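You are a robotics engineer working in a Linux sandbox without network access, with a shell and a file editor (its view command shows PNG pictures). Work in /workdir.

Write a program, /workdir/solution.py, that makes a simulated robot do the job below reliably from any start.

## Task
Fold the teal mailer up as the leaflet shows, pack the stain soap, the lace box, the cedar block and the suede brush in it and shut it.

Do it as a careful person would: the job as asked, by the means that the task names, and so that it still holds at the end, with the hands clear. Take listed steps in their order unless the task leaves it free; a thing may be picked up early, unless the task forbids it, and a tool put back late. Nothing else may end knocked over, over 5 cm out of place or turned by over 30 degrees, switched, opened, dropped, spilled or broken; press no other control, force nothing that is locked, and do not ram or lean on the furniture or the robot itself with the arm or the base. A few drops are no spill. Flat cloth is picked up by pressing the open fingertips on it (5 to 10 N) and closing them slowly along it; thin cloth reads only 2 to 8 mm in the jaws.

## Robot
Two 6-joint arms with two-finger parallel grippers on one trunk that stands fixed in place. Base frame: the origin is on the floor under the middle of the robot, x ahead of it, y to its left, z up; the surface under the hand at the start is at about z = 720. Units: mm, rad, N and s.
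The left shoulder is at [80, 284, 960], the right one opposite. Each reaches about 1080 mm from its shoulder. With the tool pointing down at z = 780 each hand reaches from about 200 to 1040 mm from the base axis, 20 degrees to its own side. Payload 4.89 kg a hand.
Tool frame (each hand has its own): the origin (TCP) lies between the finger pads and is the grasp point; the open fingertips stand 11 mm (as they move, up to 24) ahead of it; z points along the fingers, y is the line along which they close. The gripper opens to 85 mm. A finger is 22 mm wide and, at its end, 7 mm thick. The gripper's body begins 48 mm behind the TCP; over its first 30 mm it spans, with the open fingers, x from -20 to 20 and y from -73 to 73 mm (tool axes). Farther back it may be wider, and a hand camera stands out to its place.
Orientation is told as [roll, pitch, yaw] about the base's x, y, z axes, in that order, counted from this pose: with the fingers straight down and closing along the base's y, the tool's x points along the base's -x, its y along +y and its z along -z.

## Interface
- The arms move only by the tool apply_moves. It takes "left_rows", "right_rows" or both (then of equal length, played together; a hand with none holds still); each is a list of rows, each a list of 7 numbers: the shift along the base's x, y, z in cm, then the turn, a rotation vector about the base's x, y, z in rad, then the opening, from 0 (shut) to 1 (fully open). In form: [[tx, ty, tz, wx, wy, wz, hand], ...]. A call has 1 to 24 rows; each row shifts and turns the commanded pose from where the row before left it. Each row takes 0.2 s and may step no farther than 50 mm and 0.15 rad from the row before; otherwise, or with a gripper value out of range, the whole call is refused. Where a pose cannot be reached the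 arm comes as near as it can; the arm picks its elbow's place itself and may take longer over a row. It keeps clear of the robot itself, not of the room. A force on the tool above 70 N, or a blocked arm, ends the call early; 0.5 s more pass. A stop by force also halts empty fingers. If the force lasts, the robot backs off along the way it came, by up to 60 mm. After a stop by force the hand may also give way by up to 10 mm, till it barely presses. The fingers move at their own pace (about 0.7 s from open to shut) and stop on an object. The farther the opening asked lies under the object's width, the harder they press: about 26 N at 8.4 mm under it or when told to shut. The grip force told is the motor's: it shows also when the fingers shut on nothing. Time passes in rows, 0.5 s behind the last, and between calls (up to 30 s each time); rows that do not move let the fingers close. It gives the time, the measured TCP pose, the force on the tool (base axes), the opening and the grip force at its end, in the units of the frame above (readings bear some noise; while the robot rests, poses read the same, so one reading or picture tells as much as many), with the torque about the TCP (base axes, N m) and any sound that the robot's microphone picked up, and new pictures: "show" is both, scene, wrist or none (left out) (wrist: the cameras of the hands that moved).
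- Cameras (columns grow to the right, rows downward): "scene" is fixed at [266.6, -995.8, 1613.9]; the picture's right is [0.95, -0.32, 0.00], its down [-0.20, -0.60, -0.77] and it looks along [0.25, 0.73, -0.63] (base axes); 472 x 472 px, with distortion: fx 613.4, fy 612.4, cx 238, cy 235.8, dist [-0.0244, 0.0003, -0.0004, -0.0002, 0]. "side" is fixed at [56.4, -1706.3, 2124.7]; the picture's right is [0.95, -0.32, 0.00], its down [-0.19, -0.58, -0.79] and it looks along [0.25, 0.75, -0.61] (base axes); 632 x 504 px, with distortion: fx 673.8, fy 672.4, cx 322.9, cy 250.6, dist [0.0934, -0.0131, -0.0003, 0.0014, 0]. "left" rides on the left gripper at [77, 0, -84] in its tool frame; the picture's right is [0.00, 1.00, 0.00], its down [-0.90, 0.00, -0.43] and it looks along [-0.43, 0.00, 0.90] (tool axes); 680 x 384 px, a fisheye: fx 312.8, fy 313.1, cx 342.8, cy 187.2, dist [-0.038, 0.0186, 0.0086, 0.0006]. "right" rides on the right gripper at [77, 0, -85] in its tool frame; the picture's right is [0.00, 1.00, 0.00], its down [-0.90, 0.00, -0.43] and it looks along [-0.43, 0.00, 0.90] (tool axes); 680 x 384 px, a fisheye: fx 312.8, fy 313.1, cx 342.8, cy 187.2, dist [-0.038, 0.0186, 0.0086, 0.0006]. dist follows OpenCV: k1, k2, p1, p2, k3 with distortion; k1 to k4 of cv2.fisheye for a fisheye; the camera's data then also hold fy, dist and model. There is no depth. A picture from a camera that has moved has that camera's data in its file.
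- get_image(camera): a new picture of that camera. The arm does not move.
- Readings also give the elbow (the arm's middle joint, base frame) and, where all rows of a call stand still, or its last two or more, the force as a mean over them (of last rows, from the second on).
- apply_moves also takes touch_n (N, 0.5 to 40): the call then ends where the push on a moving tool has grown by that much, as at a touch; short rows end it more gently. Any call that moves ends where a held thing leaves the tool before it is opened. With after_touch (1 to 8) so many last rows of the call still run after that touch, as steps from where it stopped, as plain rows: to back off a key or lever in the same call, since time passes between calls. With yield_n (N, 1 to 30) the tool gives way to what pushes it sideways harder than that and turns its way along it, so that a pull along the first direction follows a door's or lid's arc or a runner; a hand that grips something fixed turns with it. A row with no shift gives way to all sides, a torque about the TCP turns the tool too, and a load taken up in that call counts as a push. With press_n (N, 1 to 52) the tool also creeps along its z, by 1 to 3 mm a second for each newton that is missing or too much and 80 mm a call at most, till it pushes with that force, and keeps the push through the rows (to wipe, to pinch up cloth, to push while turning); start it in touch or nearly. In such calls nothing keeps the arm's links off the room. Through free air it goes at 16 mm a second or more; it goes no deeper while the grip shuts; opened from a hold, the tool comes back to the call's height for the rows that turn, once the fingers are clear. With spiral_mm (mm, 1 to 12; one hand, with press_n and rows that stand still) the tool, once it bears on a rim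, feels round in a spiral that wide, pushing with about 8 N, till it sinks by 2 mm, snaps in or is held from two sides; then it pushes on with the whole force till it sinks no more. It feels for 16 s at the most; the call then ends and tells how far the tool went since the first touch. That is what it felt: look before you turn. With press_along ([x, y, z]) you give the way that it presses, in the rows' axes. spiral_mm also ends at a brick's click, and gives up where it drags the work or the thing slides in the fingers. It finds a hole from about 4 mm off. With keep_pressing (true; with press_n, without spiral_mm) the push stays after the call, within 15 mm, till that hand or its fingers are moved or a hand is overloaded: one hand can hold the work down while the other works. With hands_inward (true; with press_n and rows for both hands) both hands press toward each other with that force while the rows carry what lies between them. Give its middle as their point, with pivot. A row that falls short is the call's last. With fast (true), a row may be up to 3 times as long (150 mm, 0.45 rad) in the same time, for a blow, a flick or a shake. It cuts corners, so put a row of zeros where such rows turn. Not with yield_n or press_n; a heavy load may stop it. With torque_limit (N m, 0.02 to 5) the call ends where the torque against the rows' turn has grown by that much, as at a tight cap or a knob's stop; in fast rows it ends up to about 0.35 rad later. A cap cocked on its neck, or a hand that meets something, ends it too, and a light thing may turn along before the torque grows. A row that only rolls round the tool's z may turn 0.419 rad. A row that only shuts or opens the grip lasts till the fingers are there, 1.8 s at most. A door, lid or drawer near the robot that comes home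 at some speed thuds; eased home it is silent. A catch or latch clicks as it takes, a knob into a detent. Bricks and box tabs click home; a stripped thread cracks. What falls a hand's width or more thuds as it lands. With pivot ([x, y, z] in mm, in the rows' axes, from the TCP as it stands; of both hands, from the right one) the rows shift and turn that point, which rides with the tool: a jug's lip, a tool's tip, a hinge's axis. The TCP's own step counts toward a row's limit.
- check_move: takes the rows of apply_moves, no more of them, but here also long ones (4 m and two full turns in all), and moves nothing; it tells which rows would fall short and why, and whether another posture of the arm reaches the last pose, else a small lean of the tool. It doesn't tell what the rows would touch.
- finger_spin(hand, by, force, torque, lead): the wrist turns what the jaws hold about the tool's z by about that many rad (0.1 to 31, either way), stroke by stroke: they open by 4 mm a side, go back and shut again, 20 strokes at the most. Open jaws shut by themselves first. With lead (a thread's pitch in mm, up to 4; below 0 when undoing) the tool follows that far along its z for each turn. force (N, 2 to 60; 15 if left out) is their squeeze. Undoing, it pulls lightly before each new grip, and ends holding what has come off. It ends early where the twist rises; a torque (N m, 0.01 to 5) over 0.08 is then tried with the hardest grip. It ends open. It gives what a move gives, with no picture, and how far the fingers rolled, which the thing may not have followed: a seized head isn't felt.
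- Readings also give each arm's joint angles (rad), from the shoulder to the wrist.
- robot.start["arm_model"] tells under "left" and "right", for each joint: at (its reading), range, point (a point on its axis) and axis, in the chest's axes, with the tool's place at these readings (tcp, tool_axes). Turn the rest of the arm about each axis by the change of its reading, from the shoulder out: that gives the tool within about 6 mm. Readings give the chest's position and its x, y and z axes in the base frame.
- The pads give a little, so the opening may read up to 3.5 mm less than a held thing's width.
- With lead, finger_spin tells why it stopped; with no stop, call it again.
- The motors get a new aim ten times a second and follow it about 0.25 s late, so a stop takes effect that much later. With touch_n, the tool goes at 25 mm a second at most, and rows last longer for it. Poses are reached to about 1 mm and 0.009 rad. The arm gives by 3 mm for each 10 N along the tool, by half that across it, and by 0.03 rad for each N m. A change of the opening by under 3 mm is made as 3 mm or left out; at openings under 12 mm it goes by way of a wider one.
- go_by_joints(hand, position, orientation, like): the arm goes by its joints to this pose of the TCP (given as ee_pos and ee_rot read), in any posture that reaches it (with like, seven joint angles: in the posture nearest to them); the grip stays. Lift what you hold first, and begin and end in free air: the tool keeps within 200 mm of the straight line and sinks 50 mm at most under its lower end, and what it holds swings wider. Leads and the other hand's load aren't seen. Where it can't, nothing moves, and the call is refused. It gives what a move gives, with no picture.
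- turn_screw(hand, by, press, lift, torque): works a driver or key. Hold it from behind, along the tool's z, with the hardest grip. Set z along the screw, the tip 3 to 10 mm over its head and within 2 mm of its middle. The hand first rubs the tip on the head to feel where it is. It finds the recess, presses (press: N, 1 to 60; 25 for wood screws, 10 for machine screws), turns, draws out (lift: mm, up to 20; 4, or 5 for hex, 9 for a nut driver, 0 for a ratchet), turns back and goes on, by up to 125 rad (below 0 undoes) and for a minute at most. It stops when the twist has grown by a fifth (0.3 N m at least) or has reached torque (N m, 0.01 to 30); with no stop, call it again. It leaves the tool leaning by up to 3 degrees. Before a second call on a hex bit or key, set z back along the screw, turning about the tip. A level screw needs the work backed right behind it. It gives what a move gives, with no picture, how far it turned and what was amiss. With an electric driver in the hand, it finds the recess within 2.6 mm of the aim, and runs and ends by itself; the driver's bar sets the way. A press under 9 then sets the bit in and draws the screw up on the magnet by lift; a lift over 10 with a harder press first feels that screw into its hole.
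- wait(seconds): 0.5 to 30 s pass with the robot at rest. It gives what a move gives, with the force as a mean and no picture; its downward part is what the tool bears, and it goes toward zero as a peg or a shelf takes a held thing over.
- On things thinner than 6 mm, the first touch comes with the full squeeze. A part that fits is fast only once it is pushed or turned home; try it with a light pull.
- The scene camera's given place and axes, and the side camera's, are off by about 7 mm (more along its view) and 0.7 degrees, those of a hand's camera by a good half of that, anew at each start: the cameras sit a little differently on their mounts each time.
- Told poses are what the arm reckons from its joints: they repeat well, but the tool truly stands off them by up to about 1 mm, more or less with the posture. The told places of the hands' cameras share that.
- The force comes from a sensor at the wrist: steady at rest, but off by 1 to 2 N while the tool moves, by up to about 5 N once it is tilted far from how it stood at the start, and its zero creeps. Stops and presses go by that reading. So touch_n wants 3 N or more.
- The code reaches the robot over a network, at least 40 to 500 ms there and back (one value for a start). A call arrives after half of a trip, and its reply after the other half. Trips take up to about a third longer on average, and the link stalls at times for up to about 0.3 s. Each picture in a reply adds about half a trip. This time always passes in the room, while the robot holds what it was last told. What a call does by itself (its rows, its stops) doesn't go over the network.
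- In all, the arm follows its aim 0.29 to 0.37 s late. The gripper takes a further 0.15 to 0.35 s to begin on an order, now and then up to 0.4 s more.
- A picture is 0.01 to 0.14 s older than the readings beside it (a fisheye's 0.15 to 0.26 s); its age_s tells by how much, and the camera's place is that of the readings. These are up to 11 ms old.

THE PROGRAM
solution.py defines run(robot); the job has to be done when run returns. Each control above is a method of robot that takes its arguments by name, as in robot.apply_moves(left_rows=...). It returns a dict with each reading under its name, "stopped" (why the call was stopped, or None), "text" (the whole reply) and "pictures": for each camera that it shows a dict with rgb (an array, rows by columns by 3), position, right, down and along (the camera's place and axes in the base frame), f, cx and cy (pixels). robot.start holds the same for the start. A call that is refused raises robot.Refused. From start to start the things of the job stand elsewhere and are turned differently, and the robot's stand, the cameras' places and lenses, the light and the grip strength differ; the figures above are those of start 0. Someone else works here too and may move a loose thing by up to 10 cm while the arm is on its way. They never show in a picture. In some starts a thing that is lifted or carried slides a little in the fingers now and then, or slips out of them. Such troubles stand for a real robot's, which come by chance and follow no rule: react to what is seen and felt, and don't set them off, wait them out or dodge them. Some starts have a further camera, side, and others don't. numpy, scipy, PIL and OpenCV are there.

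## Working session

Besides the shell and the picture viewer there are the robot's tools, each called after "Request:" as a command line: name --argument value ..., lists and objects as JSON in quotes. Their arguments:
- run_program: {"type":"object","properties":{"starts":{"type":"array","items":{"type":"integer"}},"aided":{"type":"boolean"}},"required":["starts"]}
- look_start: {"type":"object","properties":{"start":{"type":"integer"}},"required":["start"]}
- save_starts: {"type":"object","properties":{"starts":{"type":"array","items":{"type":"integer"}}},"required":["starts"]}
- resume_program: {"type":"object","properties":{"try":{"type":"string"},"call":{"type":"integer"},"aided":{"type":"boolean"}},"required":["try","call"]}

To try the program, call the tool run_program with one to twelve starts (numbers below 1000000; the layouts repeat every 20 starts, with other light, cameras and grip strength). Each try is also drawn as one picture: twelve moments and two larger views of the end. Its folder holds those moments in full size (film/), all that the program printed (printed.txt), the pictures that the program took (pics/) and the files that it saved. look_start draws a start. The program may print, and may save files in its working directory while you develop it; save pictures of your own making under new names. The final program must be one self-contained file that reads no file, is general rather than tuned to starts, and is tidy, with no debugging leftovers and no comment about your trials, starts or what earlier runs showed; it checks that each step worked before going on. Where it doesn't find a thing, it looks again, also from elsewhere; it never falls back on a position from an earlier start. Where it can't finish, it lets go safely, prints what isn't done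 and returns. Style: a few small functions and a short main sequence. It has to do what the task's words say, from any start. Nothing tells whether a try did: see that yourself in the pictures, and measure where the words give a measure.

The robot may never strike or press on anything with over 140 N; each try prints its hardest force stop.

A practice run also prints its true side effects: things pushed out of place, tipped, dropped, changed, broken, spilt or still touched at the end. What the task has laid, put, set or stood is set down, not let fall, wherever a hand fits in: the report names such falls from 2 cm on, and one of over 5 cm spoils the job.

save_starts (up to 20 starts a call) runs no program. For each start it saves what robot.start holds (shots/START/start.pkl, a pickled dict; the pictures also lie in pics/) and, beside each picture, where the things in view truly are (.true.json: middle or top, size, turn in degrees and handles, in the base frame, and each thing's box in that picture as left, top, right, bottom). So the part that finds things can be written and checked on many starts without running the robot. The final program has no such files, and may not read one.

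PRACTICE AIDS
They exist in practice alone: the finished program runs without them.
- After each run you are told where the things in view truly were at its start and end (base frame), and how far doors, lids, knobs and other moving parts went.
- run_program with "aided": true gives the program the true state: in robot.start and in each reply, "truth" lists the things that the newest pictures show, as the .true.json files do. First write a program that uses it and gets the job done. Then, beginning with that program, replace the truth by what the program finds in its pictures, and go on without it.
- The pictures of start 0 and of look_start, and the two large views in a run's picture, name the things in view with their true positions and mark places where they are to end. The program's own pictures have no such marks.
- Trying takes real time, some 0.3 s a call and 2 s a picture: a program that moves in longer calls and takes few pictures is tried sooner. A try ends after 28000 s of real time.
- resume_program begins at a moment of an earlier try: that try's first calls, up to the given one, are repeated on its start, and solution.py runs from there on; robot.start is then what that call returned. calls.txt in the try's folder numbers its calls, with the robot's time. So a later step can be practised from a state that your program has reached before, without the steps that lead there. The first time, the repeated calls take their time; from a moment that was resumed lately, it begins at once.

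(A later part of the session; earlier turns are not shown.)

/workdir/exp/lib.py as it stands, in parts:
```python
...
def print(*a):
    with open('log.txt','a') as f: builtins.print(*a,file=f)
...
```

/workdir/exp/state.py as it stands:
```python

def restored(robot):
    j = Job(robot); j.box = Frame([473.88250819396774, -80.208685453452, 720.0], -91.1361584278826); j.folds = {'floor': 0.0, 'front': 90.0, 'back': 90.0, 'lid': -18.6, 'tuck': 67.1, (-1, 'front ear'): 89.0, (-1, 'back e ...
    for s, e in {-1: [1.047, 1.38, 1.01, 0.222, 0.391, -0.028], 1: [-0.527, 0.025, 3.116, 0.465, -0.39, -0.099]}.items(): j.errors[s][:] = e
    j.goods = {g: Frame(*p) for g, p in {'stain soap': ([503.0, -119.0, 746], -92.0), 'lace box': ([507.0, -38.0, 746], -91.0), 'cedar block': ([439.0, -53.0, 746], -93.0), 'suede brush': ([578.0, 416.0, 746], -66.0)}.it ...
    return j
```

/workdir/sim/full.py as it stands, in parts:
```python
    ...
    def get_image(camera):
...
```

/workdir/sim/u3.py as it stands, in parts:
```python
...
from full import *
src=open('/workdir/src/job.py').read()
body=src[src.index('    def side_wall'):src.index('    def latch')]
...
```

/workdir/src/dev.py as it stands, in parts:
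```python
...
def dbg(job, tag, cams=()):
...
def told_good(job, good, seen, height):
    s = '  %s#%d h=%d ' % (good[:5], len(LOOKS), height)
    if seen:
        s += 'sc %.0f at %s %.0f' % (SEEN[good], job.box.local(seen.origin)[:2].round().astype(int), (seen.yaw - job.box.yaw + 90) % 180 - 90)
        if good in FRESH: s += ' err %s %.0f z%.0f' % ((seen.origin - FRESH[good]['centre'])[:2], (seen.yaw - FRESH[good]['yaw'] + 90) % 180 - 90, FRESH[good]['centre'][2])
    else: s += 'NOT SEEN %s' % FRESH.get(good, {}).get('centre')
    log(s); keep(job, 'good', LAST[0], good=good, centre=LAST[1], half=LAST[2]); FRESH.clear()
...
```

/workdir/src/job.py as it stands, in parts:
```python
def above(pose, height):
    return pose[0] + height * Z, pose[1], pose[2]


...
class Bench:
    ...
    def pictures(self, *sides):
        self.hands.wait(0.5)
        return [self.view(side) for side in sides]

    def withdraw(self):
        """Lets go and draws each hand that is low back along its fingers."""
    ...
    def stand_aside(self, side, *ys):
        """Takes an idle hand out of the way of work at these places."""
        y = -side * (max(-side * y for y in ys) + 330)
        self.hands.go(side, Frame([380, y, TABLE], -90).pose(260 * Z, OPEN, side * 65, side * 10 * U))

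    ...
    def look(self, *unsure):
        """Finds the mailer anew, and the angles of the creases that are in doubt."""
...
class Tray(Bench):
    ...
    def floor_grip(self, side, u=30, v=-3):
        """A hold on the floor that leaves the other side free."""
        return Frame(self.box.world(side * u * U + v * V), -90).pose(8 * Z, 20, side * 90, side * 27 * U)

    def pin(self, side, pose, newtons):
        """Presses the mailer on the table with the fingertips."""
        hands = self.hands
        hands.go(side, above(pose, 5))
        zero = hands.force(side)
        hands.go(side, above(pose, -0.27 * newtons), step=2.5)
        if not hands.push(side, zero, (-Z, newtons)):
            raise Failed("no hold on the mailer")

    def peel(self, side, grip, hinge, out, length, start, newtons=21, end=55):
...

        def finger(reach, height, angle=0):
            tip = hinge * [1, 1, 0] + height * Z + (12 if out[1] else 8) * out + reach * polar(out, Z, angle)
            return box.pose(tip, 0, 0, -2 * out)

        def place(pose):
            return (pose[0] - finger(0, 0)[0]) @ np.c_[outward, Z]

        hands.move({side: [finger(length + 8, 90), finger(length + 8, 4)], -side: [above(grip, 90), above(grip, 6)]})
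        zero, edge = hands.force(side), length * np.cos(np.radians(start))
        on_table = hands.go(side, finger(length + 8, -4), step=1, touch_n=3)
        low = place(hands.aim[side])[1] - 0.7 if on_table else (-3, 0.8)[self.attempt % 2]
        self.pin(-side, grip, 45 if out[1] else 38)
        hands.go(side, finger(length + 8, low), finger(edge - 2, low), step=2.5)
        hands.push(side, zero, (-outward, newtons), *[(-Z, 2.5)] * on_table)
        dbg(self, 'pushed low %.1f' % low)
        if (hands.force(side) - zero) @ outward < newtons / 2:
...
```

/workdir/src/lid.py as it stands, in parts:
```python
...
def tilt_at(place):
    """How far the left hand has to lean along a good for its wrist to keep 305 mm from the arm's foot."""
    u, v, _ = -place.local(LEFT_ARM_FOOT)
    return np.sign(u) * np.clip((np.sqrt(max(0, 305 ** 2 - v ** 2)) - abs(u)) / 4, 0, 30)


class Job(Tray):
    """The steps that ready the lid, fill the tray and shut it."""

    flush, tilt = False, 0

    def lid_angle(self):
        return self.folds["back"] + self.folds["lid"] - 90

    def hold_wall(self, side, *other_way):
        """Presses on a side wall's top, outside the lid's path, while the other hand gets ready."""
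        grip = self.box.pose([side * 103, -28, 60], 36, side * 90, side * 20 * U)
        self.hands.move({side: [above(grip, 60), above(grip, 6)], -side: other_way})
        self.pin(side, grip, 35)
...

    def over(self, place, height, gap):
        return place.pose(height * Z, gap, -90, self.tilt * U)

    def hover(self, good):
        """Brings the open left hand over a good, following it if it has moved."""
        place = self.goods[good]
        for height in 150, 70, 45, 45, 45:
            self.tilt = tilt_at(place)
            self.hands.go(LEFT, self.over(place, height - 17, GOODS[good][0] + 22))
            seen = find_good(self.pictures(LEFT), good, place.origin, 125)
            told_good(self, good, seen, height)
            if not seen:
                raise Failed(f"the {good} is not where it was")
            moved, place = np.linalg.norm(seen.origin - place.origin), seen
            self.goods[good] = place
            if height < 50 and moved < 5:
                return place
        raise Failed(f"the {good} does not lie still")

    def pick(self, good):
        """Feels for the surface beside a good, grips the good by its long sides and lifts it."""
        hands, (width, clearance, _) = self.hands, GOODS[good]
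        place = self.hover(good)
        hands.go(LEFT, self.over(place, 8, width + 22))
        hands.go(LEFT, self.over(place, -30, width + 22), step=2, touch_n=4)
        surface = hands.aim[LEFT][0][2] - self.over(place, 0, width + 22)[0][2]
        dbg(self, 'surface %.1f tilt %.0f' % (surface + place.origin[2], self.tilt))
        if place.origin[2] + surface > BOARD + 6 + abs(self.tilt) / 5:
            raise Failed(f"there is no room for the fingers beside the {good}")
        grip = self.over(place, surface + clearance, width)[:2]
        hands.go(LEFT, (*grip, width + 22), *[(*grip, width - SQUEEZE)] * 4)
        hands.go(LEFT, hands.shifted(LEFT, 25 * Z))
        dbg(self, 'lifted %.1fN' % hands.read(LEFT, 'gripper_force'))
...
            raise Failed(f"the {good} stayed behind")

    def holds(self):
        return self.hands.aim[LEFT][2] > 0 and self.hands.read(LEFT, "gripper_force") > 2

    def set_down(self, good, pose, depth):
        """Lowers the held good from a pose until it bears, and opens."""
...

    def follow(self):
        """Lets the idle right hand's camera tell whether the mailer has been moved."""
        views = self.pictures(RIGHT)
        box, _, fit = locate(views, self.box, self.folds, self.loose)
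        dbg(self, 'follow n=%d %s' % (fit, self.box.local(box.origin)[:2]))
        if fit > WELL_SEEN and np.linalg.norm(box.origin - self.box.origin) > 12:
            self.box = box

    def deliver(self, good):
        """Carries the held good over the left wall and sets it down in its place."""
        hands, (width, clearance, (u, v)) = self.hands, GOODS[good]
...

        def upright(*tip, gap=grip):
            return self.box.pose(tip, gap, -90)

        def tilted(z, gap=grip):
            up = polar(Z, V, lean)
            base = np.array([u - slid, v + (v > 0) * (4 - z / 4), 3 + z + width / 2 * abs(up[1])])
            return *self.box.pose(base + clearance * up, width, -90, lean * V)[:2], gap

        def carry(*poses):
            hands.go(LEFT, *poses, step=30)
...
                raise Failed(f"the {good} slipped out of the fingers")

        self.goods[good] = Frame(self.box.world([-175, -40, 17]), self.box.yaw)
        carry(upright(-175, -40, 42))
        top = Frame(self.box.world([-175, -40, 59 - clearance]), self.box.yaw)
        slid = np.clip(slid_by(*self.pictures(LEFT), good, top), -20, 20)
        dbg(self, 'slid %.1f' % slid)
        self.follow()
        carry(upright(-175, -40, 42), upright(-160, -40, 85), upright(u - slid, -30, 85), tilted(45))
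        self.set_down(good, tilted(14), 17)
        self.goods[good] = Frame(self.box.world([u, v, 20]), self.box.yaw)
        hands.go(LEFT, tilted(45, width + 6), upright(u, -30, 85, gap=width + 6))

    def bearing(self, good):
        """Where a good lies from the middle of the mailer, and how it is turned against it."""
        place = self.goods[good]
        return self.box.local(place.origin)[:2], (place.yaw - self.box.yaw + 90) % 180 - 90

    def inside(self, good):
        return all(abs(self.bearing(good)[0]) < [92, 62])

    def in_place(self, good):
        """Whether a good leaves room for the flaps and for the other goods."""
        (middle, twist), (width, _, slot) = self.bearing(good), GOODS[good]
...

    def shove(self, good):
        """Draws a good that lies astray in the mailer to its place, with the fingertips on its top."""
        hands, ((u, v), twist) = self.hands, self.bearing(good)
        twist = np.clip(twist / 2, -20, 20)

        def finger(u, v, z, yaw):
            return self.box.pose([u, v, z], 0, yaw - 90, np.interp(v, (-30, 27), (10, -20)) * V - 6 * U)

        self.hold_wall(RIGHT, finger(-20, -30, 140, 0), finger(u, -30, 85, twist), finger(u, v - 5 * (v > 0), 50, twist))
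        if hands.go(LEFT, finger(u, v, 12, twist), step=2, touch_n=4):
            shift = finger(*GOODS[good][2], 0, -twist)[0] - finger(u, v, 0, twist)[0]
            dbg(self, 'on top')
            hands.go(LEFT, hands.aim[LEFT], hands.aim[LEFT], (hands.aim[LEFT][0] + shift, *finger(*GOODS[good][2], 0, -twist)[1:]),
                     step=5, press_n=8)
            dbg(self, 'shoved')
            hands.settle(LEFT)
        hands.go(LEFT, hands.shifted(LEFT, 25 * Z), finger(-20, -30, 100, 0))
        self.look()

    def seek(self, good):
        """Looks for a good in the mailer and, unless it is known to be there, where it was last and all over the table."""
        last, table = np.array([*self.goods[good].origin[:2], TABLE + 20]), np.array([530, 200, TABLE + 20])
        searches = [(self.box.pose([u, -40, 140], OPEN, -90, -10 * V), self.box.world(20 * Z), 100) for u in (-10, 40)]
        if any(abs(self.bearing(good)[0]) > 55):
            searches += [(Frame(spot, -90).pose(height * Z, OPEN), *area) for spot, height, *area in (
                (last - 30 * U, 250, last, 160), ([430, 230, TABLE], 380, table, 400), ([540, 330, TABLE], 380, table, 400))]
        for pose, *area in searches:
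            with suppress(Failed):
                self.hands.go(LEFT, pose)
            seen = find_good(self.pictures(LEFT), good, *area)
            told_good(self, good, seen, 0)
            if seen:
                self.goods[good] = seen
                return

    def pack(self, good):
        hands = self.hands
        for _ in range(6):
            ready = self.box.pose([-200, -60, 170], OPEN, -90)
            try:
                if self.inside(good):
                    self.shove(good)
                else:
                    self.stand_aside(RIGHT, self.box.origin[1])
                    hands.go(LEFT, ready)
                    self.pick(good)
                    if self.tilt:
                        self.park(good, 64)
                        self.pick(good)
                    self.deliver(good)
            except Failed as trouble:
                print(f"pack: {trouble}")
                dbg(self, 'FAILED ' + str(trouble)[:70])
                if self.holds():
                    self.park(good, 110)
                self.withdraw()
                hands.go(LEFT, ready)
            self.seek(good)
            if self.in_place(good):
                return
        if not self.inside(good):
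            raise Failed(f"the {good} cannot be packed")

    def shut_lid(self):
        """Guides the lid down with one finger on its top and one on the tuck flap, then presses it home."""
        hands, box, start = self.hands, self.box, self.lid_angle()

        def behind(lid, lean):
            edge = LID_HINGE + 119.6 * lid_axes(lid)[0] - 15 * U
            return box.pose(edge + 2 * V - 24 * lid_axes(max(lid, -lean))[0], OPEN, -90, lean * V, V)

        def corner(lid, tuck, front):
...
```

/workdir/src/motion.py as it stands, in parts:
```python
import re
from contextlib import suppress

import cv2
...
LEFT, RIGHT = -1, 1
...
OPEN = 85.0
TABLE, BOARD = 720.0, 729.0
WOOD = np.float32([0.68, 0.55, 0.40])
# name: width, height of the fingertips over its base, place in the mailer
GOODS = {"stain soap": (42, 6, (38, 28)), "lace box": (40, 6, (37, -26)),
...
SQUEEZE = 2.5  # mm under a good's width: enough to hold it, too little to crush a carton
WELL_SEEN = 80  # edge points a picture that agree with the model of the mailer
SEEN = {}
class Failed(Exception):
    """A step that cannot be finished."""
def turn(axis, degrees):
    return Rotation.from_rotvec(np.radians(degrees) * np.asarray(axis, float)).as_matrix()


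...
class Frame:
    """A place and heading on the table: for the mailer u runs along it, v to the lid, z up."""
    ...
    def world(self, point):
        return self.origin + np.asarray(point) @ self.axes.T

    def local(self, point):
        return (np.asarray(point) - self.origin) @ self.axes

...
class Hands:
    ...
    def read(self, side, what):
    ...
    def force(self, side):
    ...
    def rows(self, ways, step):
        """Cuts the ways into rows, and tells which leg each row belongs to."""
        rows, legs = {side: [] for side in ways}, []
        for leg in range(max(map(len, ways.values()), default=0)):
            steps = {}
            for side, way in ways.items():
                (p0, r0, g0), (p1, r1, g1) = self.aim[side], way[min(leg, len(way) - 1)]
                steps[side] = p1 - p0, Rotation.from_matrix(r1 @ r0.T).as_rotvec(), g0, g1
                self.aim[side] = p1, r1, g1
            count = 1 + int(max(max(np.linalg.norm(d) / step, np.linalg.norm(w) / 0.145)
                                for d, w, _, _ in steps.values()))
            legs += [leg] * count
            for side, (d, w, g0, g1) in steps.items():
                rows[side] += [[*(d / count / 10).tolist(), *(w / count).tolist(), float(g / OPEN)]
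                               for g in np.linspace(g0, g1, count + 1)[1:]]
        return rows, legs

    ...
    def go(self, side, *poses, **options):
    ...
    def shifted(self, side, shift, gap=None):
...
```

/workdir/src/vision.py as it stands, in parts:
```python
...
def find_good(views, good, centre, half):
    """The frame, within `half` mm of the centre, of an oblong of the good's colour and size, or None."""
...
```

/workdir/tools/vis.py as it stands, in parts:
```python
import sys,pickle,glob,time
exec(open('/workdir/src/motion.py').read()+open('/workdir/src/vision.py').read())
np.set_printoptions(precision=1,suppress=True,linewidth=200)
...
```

```bash
cd /workdir && python3 tools/state.py 052_start70 9; cat > exp/pin.py <<'E'
def run(robot):
    j = restored(robot); h = j.hands; j.loose -= {'front', 'back'}
    def show(tag):
        T = {t['name']: t for t in robot.get_image(camera='right')['truth']}
        m = T['teal mailer']; print(tag, j.box.local(m['centre'])[:2], round(m['yaw'] - j.box.yaw, 1), T.get('teal mailer lid', {}).get('now'), T.get('teal mailer tuck flap', {}).get('now'), (h.force(LEFT) @ j.box.axes).round())
    for v in -14, -9, -3:
        grip = j.floor_grip(LEFT, 30, v)
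        show('start %d' % v)
        for z in 90, 60, 30, 6:
            h.go(LEFT, above(grip, z)); show('  z%d' % z)
        j.pin(LEFT, grip, 38); show('  pinned')
        j.look()
E
./mk pin
```

```text
[['196', '348.2', 's', 'apply_moves'], ['197', '349.3', 's', 'wait'], ['198', '349.4', 's', 'get_image'], ['199', '349.5', 's', 'get_image'], ['200', '353.3', 's', 'apply_moves']] 4 goods
```

Request:
resume_program --try "052_start70" --call 199 --aided true

```text
start 70: the program ran to its end; ended at 405 s after 62 calls; force stops 0; side effects: none; picture: runs/053_start70/film.png
truly, at the start (base frame, mm): teal mailer middle [391.0, -76.0, 721.0], turned -119.0 degrees; stain soap middle [406.0, 249.0, 738.0], turned 22.0 degrees; teal mailer inside top [395.0, -78.0, 723.0], turned -119.0 degrees; lace box middle [375.0, 317.0, 737.0], turned 16.0 degrees; cedar block middle [359.0, 390.0, 737.0], turned 22.0 degrees; suede brush middle [328.0, 457.0, 737.0], turned 16.0 degrees; teal mailer left back ear middle [528.0, -11.0, 721.0], turned to 0.0 degrees (shut 90.0, open 0.0); teal mailer left lid wing middle [602.0, -67.0, 721.0], turned to 0.0 degrees (shut 90.0, open 0.0); leaflet middle [789.0, -69.0, 853.0], turned -88.0 degrees; goods board middle [367.0, 353.0, 724.0], turned 19.0 degrees; teal mailer left outer wall middle [452.0, 36.0, 721.0], turned to 0.0 degrees (shut 90.0, open 0.0); teal mailer back wall middle [471.0, -119.0, 721.0], turned to -0.0 degrees (shut 90.0, open 0.0); teal mailer left wall top middle [468.0, 65.0, 721.0], turned to 0.0 degrees (shut 90.0, open 0.0); teal mailer lid middle [549.0, -161.0, 721.0], turned to -0.0 degrees (shut 90.0, open 0.0); teal mailer left inner wall middle [483.0, 93.0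, 721.0], turned to 0.0 degrees (shut 90.0, open 0.0); teal mailer tuck flap middle [624.0, -202.0, 721.0], turned to -0.0 degrees (shut 90.0, open 0.0)
truly, at the end (base frame, mm): teal mailer middle [476.0, -127.0, 721.0], turned -93.0 degrees; stain soap middle [406.0, 249.0, 738.0], turned 22.0 degrees; teal mailer inside top [480.0, -127.0, 723.0], turned -93.0 degrees; lace box middle [375.0, 317.0, 737.0], turned 16.0 degrees; cedar block middle [359.0, 390.0, 737.0], turned 22.0 degrees; suede brush middle [328.0, 457.0, 737.0], turned 16.0 degrees; teal mailer right lid wing middle [530.0, -238.0, 841.0], turned to 1.0 degrees (shut 90.0, open 0.0); teal mailer tuck flap middle [522.0, -129.0, 922.0], turned to 22.7 degrees (shut 90.0, open 0.0); teal mailer left lid wing middle [542.0, -22.0, 841.0], turned to 0.9 degrees (shut 90.0, open 0.0); teal mailer left wall top middle [482.0, -32.0, 779.0], turned to 91.3 degrees (shut 90.0, open 0.0); teal mailer right front ear middle [435.0, -219.0, 750.0], turned to 89.9 degrees (shut 90.0, open 0.0); teal mailer left front ear middle [446.0, -30.0, 750.0], turned to 89.5 degrees (shut 90.0, open 0.0); teal mailer lid middle [536.0, -130.0, 839.0], turned to 5.1 degrees (shut 90.0, open 0.0); teal mailer left outer wall middle [482.0, -28.0, 751.0], turned to 89.5 degrees (shut 90.0, open 0.0); teal mailer left inner wall middle [481.0, -35.0, 751.0], turned to 88.0 degrees (shut 90.0, open 0.0); teal mailer right back ear middle [506.0, -224.0, 750.0], turned to 88.4 degrees (shut 90.0, open 0.0)
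truly, parts that move: teal mailer left back ear turns from 90 (shut) to 0 (open) degrees: 0 at the start, -3.9 to 154.1 on the way, 89.5 at the end; teal mailer left lid wing turns from 90 (shut) to 0 (open) degrees: 0 at the start, 0 to 0.9 on the way, 0.9 at the end; teal mailer left outer wall turns from 90 (shut) to 0 (open) degrees: 0 at the start, 0 to 90.4 on the way, 89.5 at the end; teal mailer back wall turns from 90 (shut) to 0 (open) degrees: -0 at the start, -0 to 137.1 on the way, 88 at the end; teal mailer left wall top turns from 90 (shut) to 0 (open) degrees: 0 at the start, -0.4 to 92.6 on the way, 91.3 at the end; teal mailer lid turns from 90 (shut) to 0 (open) degrees: -0 at the start, -0.1 to 18.5 on the way, 5.1 at the end; teal mailer left inner wall turns from 90 (shut) to 0 (open) degrees: 0 at the start, 0 to 128.2 on the way, 88 at the end; teal mailer tuck flap turns from 90 (shut) to 0 (open) degrees: -0 at the start, -0 to 50.7 on the way, 22.7 at the end
start -14 [ 0.6 -0.3] -0.5 5.7 22.7 [ 1.  0. -0.]
  z90 [0.6 0.7] -0.5 5.6 22.7 [-0.  1. -1.]
  z60 [0.6 0.7] -0.5 5.6 22.7 [ 1.  0. -1.]
  z30 [0.6 0.7] -0.5 5.6 None [ 1.  1. -0.]
  z6 [0.6 0.7] -0.5 5.6 None [ 0.  1. -0.]
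  pinned [-0.4 -1.3] 0.5 5.6 None [-1. -2. 37.]
start -9 [ 0.3 -1. ] -0.1 5.6 22.7 [ 1.  0. -1.]
  z90 [5.4 4.9] -3.1 5.4 22.7 [ 0.  1. -1.]
  z60 [5.4 4.9] -3.1 5.4 22.7 [ 1.  0. -0.]
  z30 [5.4 4.9] -3.1 5.4 None [ 0.  1. -1.]
  z6 [5.4 4.9] -3.1 5.4 None [ 1.  1. -0.]
  pinned [4.3 1.9] -2.1 5.3 None [-5. -2. 37.]
start -3 [ 0.1 -0.5] -0.5 5.3 22.7 [ 0.  1. -1.]
  z90 [7.  7.5] -4.5 5.2 22.7 [ 0.  1. -1.]
  z60 [7.  7.5] -4.5 5.2 22.7 [ 1.  1. -0.]
  z30 [7.  7.5] -4.5 5.2 None [ 0.  1. -1.]
  z6 [7.  7.5] -4.5 5.2 None [ 0.  0. -1.]
  pinned [6.  5.5] -3.5 5.1 None [-3. -3. 37.]
```

```bash
cd /workdir && for f in motion vision job lid; do cp src/$f.py src/${f}_v7.py; done; python3 - <<'E'
def sub(f,a,b,n=1):
    s=open(f).read(); assert s.count(a)==n,(f,a,s.count(a)); open(f,'w').write(s.replace(a,b))
M,J,L='src/motion.py','src/job.py','src/lid.py'
s=open(M).read()
a=s.index('# name: width'); b=s.index('WELL_SEEN =')
s=s[:a]+'''# The jaws close by `squeeze` under a good's width (the lace box is a light carton), with their
# tips `clearance` over its base. Its slot in the mailer keeps the longer goods clear of the wings.
Good = namedtuple("Good", "length width squeeze clearance slot")
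GOODS = {"stain soap": Good(72, 42, 5, 6, (38, 28)), "lace box": Good(70, 40, 3, 6, (37, -26)),
         "cedar block": Good(70, 40, 5, 6, (-38, -26)), "suede brush": Good(75, 30, 5, 2, (-40, 31))}
'''+s[b:]
s=s.replace('import re\n','import re\nfrom collections import namedtuple\n')
open(M,'w').write(s)
sub(M,'''        """Cuts the ways into rows, and tells which leg each row belongs to."""''','''        """Cuts the ways into rows, short ones where a hand sinks to the table, and tells each row's leg."""''')
sub(M,'''            steps = {}
''','''            steps, count = {}, 1
''')
sub(M,'''                steps[side] = p1 - p0, Rotation.from_matrix(r1 @ r0.T).as_rotvec(), g0, g1
                self.aim[side] = p1, r1, g1
            count = 1 + int(max(max(np.linalg.norm(d) / step, np.linalg.norm(w) / 0.145)
                                for d, w, _, _ in steps.values()))
''','''                swing, sink = Rotation.from_matrix(r1 @ r0.T).as_rotvec(), (p0 - p1)[2] * (p1[2] < TABLE + 110)
                steps[side], self.aim[side] = (p1 - p0, swing, g0, g1), (p1, r1, g1)
                count = max(count, 1 + int(max(np.linalg.norm(p1 - p0) / step, np.linalg.norm(swing) / 0.145, sink / 12)))
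''')
sub(J,'''    def pin(self, side, pose, newtons):''','''    def onto(self, grip):
        """The way down to a hold on the floor: from the front, as the lid may overhang it."""
        return [(grip[0] + self.box.axes @ [0, -25, 90], *grip[1:]), above(grip, 6)]

    def pin(self, side, pose, newtons):''')
sub(J,'-side: [above(grip, 90), above(grip, 6)]','-side: self.onto(grip)',4)
s=open(L).read()
a=s.index('    def over(self'); b=s.index('    def follow(self')
s=s[:a]+'''    def over(self, place, height, gap):
        return place.pose(height * Z, min(OPEN, gap), -90, self.tilt * U)

    def grip_on(self, good):
        """The frame and the width of the grip on a good: by its sides, or by its ends if those are blocked."""
        place, ((u, v), twist) = self.goods[good], self.bearing(good)
        along_wall = abs(u) < 180 and abs(v) < 150 and abs(twist) > 45
        if along_wall == self.hindered:
            return place, GOODS[good].width
        return Frame(place.origin, (place.yaw + 225) % 180 - 135), GOODS[good].length

    def hover(self, good):
        """Brings the open left hand over a good, following it if it has moved."""
        for height in 133, 53, 28, 28, 28:
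            place, span = self.grip_on(good)
            self.tilt = tilt_at(place)
            self.hands.go(LEFT, self.over(place, height, span + 22))
            seen = find_good(self.pictures(LEFT), good, place.origin, 125)
            told_good(self, good, seen, height)
            if not seen:
                raise Failed(f"the {good} is not where it was")
            self.goods[good] = seen
            if height < 50 and np.linalg.norm(seen.origin - place.origin) < 5 and span == self.grip_on(good)[1]:
                return
        raise Failed(f"the {good} does not lie still")

    def pick(self, good):
        """Feels for the surface beside a good, grips and lifts it. True if that grip will do for packing it."""
        hands, (_, width, squeeze, clearance, _) = self.hands, GOODS[good]
        self.hover(good)
        place, span = self.grip_on(good)
        if not hands.go(LEFT, self.over(place, 8, span + 22), touch_n=6):
            hands.go(LEFT, self.over(place, -30, span + 22), step=2, touch_n=4)
        surface = hands.aim[LEFT][0][2] - self.over(place, 0, span + 22)[0][2]
        dbg(self, 'surface %.1f tilt %.0f span %d' % (surface + place.origin[2], self.tilt, span))
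        if place.origin[2] + surface > BOARD + 6 + abs(self.tilt) / 5:
            self.hindered = not self.hindered
            raise Failed(f"there is no room for the fingers beside the {good}")
        grip = self.over(place, surface + clearance, span)[:2]
        hands.go(LEFT, (*grip, hands.aim[LEFT][2]), *[(*grip, span - squeeze)] * 4)
        self.gripping, self.hindered = True, False
        hands.go(LEFT, hands.shifted(LEFT, 25 * Z))
        dbg(self, 'lifted %.1fN' % hands.read(LEFT, 'gripper_force'))
        if not self.holds():
            raise Failed(f"the {good} stayed behind")
        return span == width and abs(self.tilt) < 6

    def holds(self):
        self.gripping = self.gripping and self.hands.read(LEFT, "gripper_force") > 2
        return self.gripping

    def set_down(self, good, pose, depth):
        """Lowers the held good from a pose until it bears, and opens."""
        hands = self.hands
        hands.go(LEFT, pose)
        touched = hands.go(LEFT, above(pose, -depth), step=1, touch_n=3)
        dbg(self, 'down %d' % touched)
        self.gripping = False
        hands.go(LEFT, *[hands.shifted(LEFT, Z, pose[2] + GOODS[good].squeeze + 6)] * 4)

    def park(self, good, height):
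        """Lays the held good on the table beside the mailer, carrying it at this height."""
        hands = self.hands
        place = self.goods[good] = Frame(self.box.world([-205, -40, 17]), 0)
        pose = self.over(place, 0, hands.aim[LEFT][2])
        hands.go(LEFT, hands.shifted(LEFT, (TABLE + height - hands.aim[LEFT][0][2]) * Z))
        hands.go(LEFT, above(pose, TABLE + height - pose[0][2]), step=30)
        self.set_down(good, pose, 25)
        self.withdraw()

'''+s[b:]
open(L,'w').write(s)
sub(L,'    flush, tilt = False, 0\n','    flush = gripping = hindered = False\n    tilt = 0\n')
sub(L,'''hands, (width, clearance, (u, v)) = self.hands, GOODS[good]
        lean, grip = -20 if v > 0 else 12, width - SQUEEZE''','''hands, (_, width, squeeze, clearance, (u, v)) = self.hands, GOODS[good]
        lean, grip = -20 if v > 0 else 12, width - squeeze''')
sub(L,'''        (middle, twist), (width, _, slot) = self.bearing(good), GOODS[good]
        return all(abs(middle - slot) + abs(turn(Z, twist)[:2, :2]) @ [37, width / 2] < [43, 29])''','''        (middle, twist), (length, width, *_, slot) = self.bearing(good), GOODS[good]
        return all(abs(middle - slot) + abs(turn(Z, twist)[:2, :2]) @ [length, width] / 2 < [length / 2 + 6, 29])''')
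sub(L,'*GOODS[good][2]','*GOODS[good].slot',2)
sub(L,'''        for pose, *area in searches:
''','''        self.stand_aside(RIGHT, self.box.origin[1])
        for pose, *area in searches:
''')
s=open(L).read()
a=s.index('    def pack(self'); b=s.index('    def shut_lid(self')
s=s[:a]+'''    def fetch(self, good):
        """Picks a good up. One that could only be taken awkwardly is laid down and taken anew."""
        self.stand_aside(RIGHT, self.box.origin[1])
        self.hands.go(LEFT, self.box.pose([-200, -60, 170], OPEN, -90))
        for _ in range(3):
            if self.pick(good):
                return
            self.park(good, 64)
        raise Failed(f"there is no good grip on the {good}")

    def pack(self, good):
        """Puts a good into the mailer, till it is seen to lie in its place."""
        for _ in range(6):
            try:
                if self.inside(good):
                    self.shove(good)
                else:
                    self.fetch(good)
                    self.deliver(good)
            except Failed as trouble:
                print(f"pack: {trouble}")
                dbg(self, 'FAILED ' + str(trouble)[:70])
                if self.holds():
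                    self.park(good, 110)
                self.look()
            self.seek(good)
            if self.in_place(good):
                return
        if not self.inside(good):
            raise Failed(f"the {good} cannot be packed")

'''+s[b:]
open(L,'w').write(s)
E
./mk f1; grep -n 'GOODS\[' src/*[a-z].py | grep -v _v; python3 tools/state.py 052_start70 38
```

```text
src/lid.py:79:            return place, GOODS[good].width
src/lid.py:80:        return Frame(place.origin, (place.yaw + 225) % 180 - 135), GOODS[good].length
src/lid.py:99:        hands, (_, width, squeeze, clearance, _) = self.hands, GOODS[good]
src/lid.py:129:        hands.go(LEFT, *[hands.shifted(LEFT, Z, pose[2] + GOODS[good].squeeze + 6)] * 4)
src/lid.py:151:        hands, (_, width, squeeze, clearance, (u, v)) = self.hands, GOODS[good]
src/lid.py:188:        (middle, twist), (length, width, *_, slot) = self.bearing(good), GOODS[good]
src/lid.py:201:            shift = finger(*GOODS[good].slot, 0, -twist)[0] - finger(u, v, 0, twist)[0]
src/lid.py:203:            hands.go(LEFT, hands.aim[LEFT], hands.aim[LEFT], (hands.aim[LEFT][0] + shift, *finger(*GOODS[good].slot, 0, -twist)[1:]),
[['542', '873.3', 's', 'apply_moves'], ['543', '874.4', 's', 'wait'], ['544', '874.5', 's', 'get_image'], ['545', '875.5', 's', 'apply_moves'], ['546', '878.6', 's', 'apply_moves']] 4 goods
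```

```bash
cd /workdir && wc -l src/*.py | head -40 && cat mk && cat src/motion.py
```

```text
    76 src/dev.py
    49 src/dev_v2.py
   364 src/job.py
   246 src/job_v1.py
   246 src/job_v2.py
   340 src/job_v3.py
   347 src/job_v4.py
   360 src/job_v5.py
   360 src/job_v6.py
   360 src/job_v7.py
   321 src/lid.py
   124 src/lid_v1.py
   124 src/lid_v2.py
   221 src/lid_v3.py
   242 src/lid_v4.py
   279 src/lid_v5.py
   298 src/lid_v6.py
   302 src/lid_v7.py
   151 src/motion.py
   120 src/motion_v1.py
   127 src/motion_v2.py
   145 src/motion_v3.py
   145 src/motion_v4.py
   151 src/motion_v6.py
   150 src/motion_v7.py
   235 src/vision.py
   183 src/vision_v2.py
   198 src/vision_v3.py
   215 src/vision_v4.py
   222 src/vision_v5.py
   235 src/vision_v6.py
   235 src/vision_v7.py
  7171 total
#!/bin/bash
cd /workdir; cat src/motion.py src/vision.py src/job.py src/lid.py src/dev.py ${1:+exp/state.py exp/$1.py} > solution.py; python3 -m py_compile solution.py
import re
from collections import namedtuple
from contextlib import suppress

import cv2
import numpy as np
from scipy.optimize import least_squares
from scipy.spatial.transform import Rotation

LEFT, RIGHT = -1, 1
NAME = {LEFT: "left", RIGHT: "right"}
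U, V, Z = np.eye(3)
DOWN = np.diag([-1.0, 1.0, -1.0])
OPEN = 85.0
TABLE, BOARD = 720.0, 729.0
WOOD = np.float32([0.68, 0.55, 0.40])
# The jaws close by `squeeze` under a good's width (the lace box is a light carton), with their
# tips `clearance` over its base. Its slot in the mailer keeps the longer goods clear of the wings.
Good = namedtuple("Good", "length width squeeze clearance slot")
GOODS = {"stain soap": Good(72, 42, 5, 6, (38, 28)), "lace box": Good(70, 40, 3, 6, (37, -26)),
         "cedar block": Good(70, 40, 5, 6, (-38, -26)), "suede brush": Good(75, 30, 5, 2, (-40, 31))}
WELL_SEEN = 80  # edge points a picture that agree with the model of the mailer
SEEN = {}


class Failed(Exception):
    """A step that cannot be finished."""


def turn(axis, degrees):
    return Rotation.from_rotvec(np.radians(degrees) * np.asarray(axis, float)).as_matrix()


def polar(first, second, degrees):
    """The unit vector that lies so many degrees from the first towards the second."""
    return first * np.cos(np.radians(degrees)) + second * np.sin(np.radians(degrees))


def finger_reach(gap):
    """How far the fingertips stand ahead of the TCP at this opening."""
    return np.sqrt(57.5 ** 2 - (gap / 2 - 5.5) ** 2) - 33


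class Frame:
    """A place and heading on the table: for the mailer u runs along it, v to the lid, z up."""

    def __init__(self, origin, yaw):
        self.origin, self.yaw, self.axes = np.array(origin, float), yaw, turn(Z, yaw)

    def world(self, point):
        return self.origin + np.asarray(point) @ self.axes.T

    def local(self, point):
        return (np.asarray(point) - self.origin) @ self.axes

    def pose(self, tip, gap=0.0, yaw=0.0, lean=0 * U, pad=0 * U):
        """A hand pose with the fingertips' middle, or the tip of the pad on side `pad`, at `tip`.

        At yaw 0 the fingers close along u. The hand's body leans towards `lean` (degrees)."""
        axes = turn(np.cross(Z, lean), 1) @ turn(Z, 90 + yaw) @ DOWN
        offset = axes @ [0, np.sign(axes[:, 1] @ pad) * gap / 2, finger_reach(gap)]
        return self.world(tip - offset), self.axes @ axes, gap


class Hands:
    """Moves both hands through lists of poses (TCP, axes, opening)."""

    def __init__(self, robot):
        self.robot, self.reply, self.clicks = robot, robot.start, 0
        self.aim = {side: self.pose(side) for side in NAME}

    def read(self, side, what):
        return np.array(self.reply[f"{NAME[side]}_{what}"], float)

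    def pose(self, side):
        axes = Rotation.from_euler("xyz", self.read(side, "ee_rot")).as_matrix() @ DOWN
        return self.read(side, "ee_pos"), axes, float(np.clip(self.read(side, "finger_gap"), 0, OPEN))

    def force(self, side):
        return self.read(side, "contact_force")

    def rows(self, ways, step):
        """Cuts the ways into rows, short ones where a hand sinks to the table, and tells each row's leg."""
        rows, legs = {side: [] for side in ways}, []
        for leg in range(max(map(len, ways.values()), default=0)):
            steps, count = {}, 1
            for side, way in ways.items():
                (p0, r0, g0), (p1, r1, g1) = self.aim[side], way[min(leg, len(way) - 1)]
                swing, sink = Rotation.from_matrix(r1 @ r0.T).as_rotvec(), (p0 - p1)[2] * (p1[2] < TABLE + 110)
                steps[side], self.aim[side] = (p1 - p0, swing, g0, g1), (p1, r1, g1)
                count = max(count, 1 + int(max(np.linalg.norm(p1 - p0) / step, np.linalg.norm(swing) / 0.145, sink / 12)))
            legs += [leg] * count
            for side, (d, w, g0, g1) in steps.items():
                rows[side] += [[*(d / count / 10).tolist(), *(w / count).tolist(), float(g / OPEN)]
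                               for g in np.linspace(g0, g1, count + 1)[1:]]
        return rows, legs

    def move(self, ways, step=45.0, patience=8, **options):
        """Plays the hands' ways together. True if a touch ended them.

        It goes on after stops that only tell of a thing let go or of a jolt on the other hand."""
        (rows, legs), done = self.rows(ways, step), 0
        while done < len(legs):
            self.reply = self.robot.apply_moves(**{NAME[side] + "_rows": rows[side][done:done + 24] for side in ways}, **options)
            self.clicks += self.reply["text"].count("click")
            note(self.reply)
            why = self.reply["stopped"]
            short = re.search(r"row (\d+):.*short by ([\d.]+) mm", self.reply["text"])
            if not why and (not short or float(short.group(2)) < 3):
                done += int(short.group(1)) if short else 24
                continue
            self.recover(ways, why)
            if why and "as was asked" in why:
                return True
            harmless = ["left the tool"] + [f"({NAME[side]} hand)" for side in NAME if side not in ways]
            if not (why and patience and any(words in why for words in harmless)):
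                raise Failed(why or "a place is out of reach")
            leg = legs[done + int(re.search(r"row (\d+)", why).group(1)) - 1]
            return self.move({side: way[min(leg, len(way) - 1):] for side, way in ways.items()}, step, patience - 1, **options)
        return False

    def settle(self, *sides):
        """Takes the measured poses as the hands' aims."""
        self.aim.update({side: (*self.pose(side)[:2], self.aim[side][2]) for side in sides})

    def recover(self, moving, stopped):
        """A stop makes both hands aim where they are: the one that held still takes up its push again."""
        wanted = dict(self.aim)
        self.settle(*(NAME if stopped else moving))
        for side in NAME:
            if side not in moving and np.linalg.norm(wanted[side][0] - self.aim[side][0]) > 2.5:
                self.go(side, wanted[side], step=4)

    def go(self, side, *poses, **options):
        return self.move({side: poses}, **options)

    def shifted(self, side, shift, gap=None):
        position, axes, opening = self.aim[side]
        return position + shift, axes, opening if gap is None else gap

    def push(self, side, zero, *loads):
        """Moves a hand on until it pushes with each load (way, newtons). False if it meets nothing."""
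        for _ in range(10):
            missing = [newtons + (self.force(side) - zero) @ way for way, newtons in loads]
            if all(abs(lack) < 1.2 + 0.04 * newtons for lack, (_, newtons) in zip(missing, loads)):
                return True
            self.go(side, self.shifted(side, sum(way * np.clip(0.3 * lack, -3, 3) for lack, (way, _) in zip(missing, loads))))
        return False

    def wait(self, seconds):
        self.reply = self.robot.wait(seconds=seconds)
```

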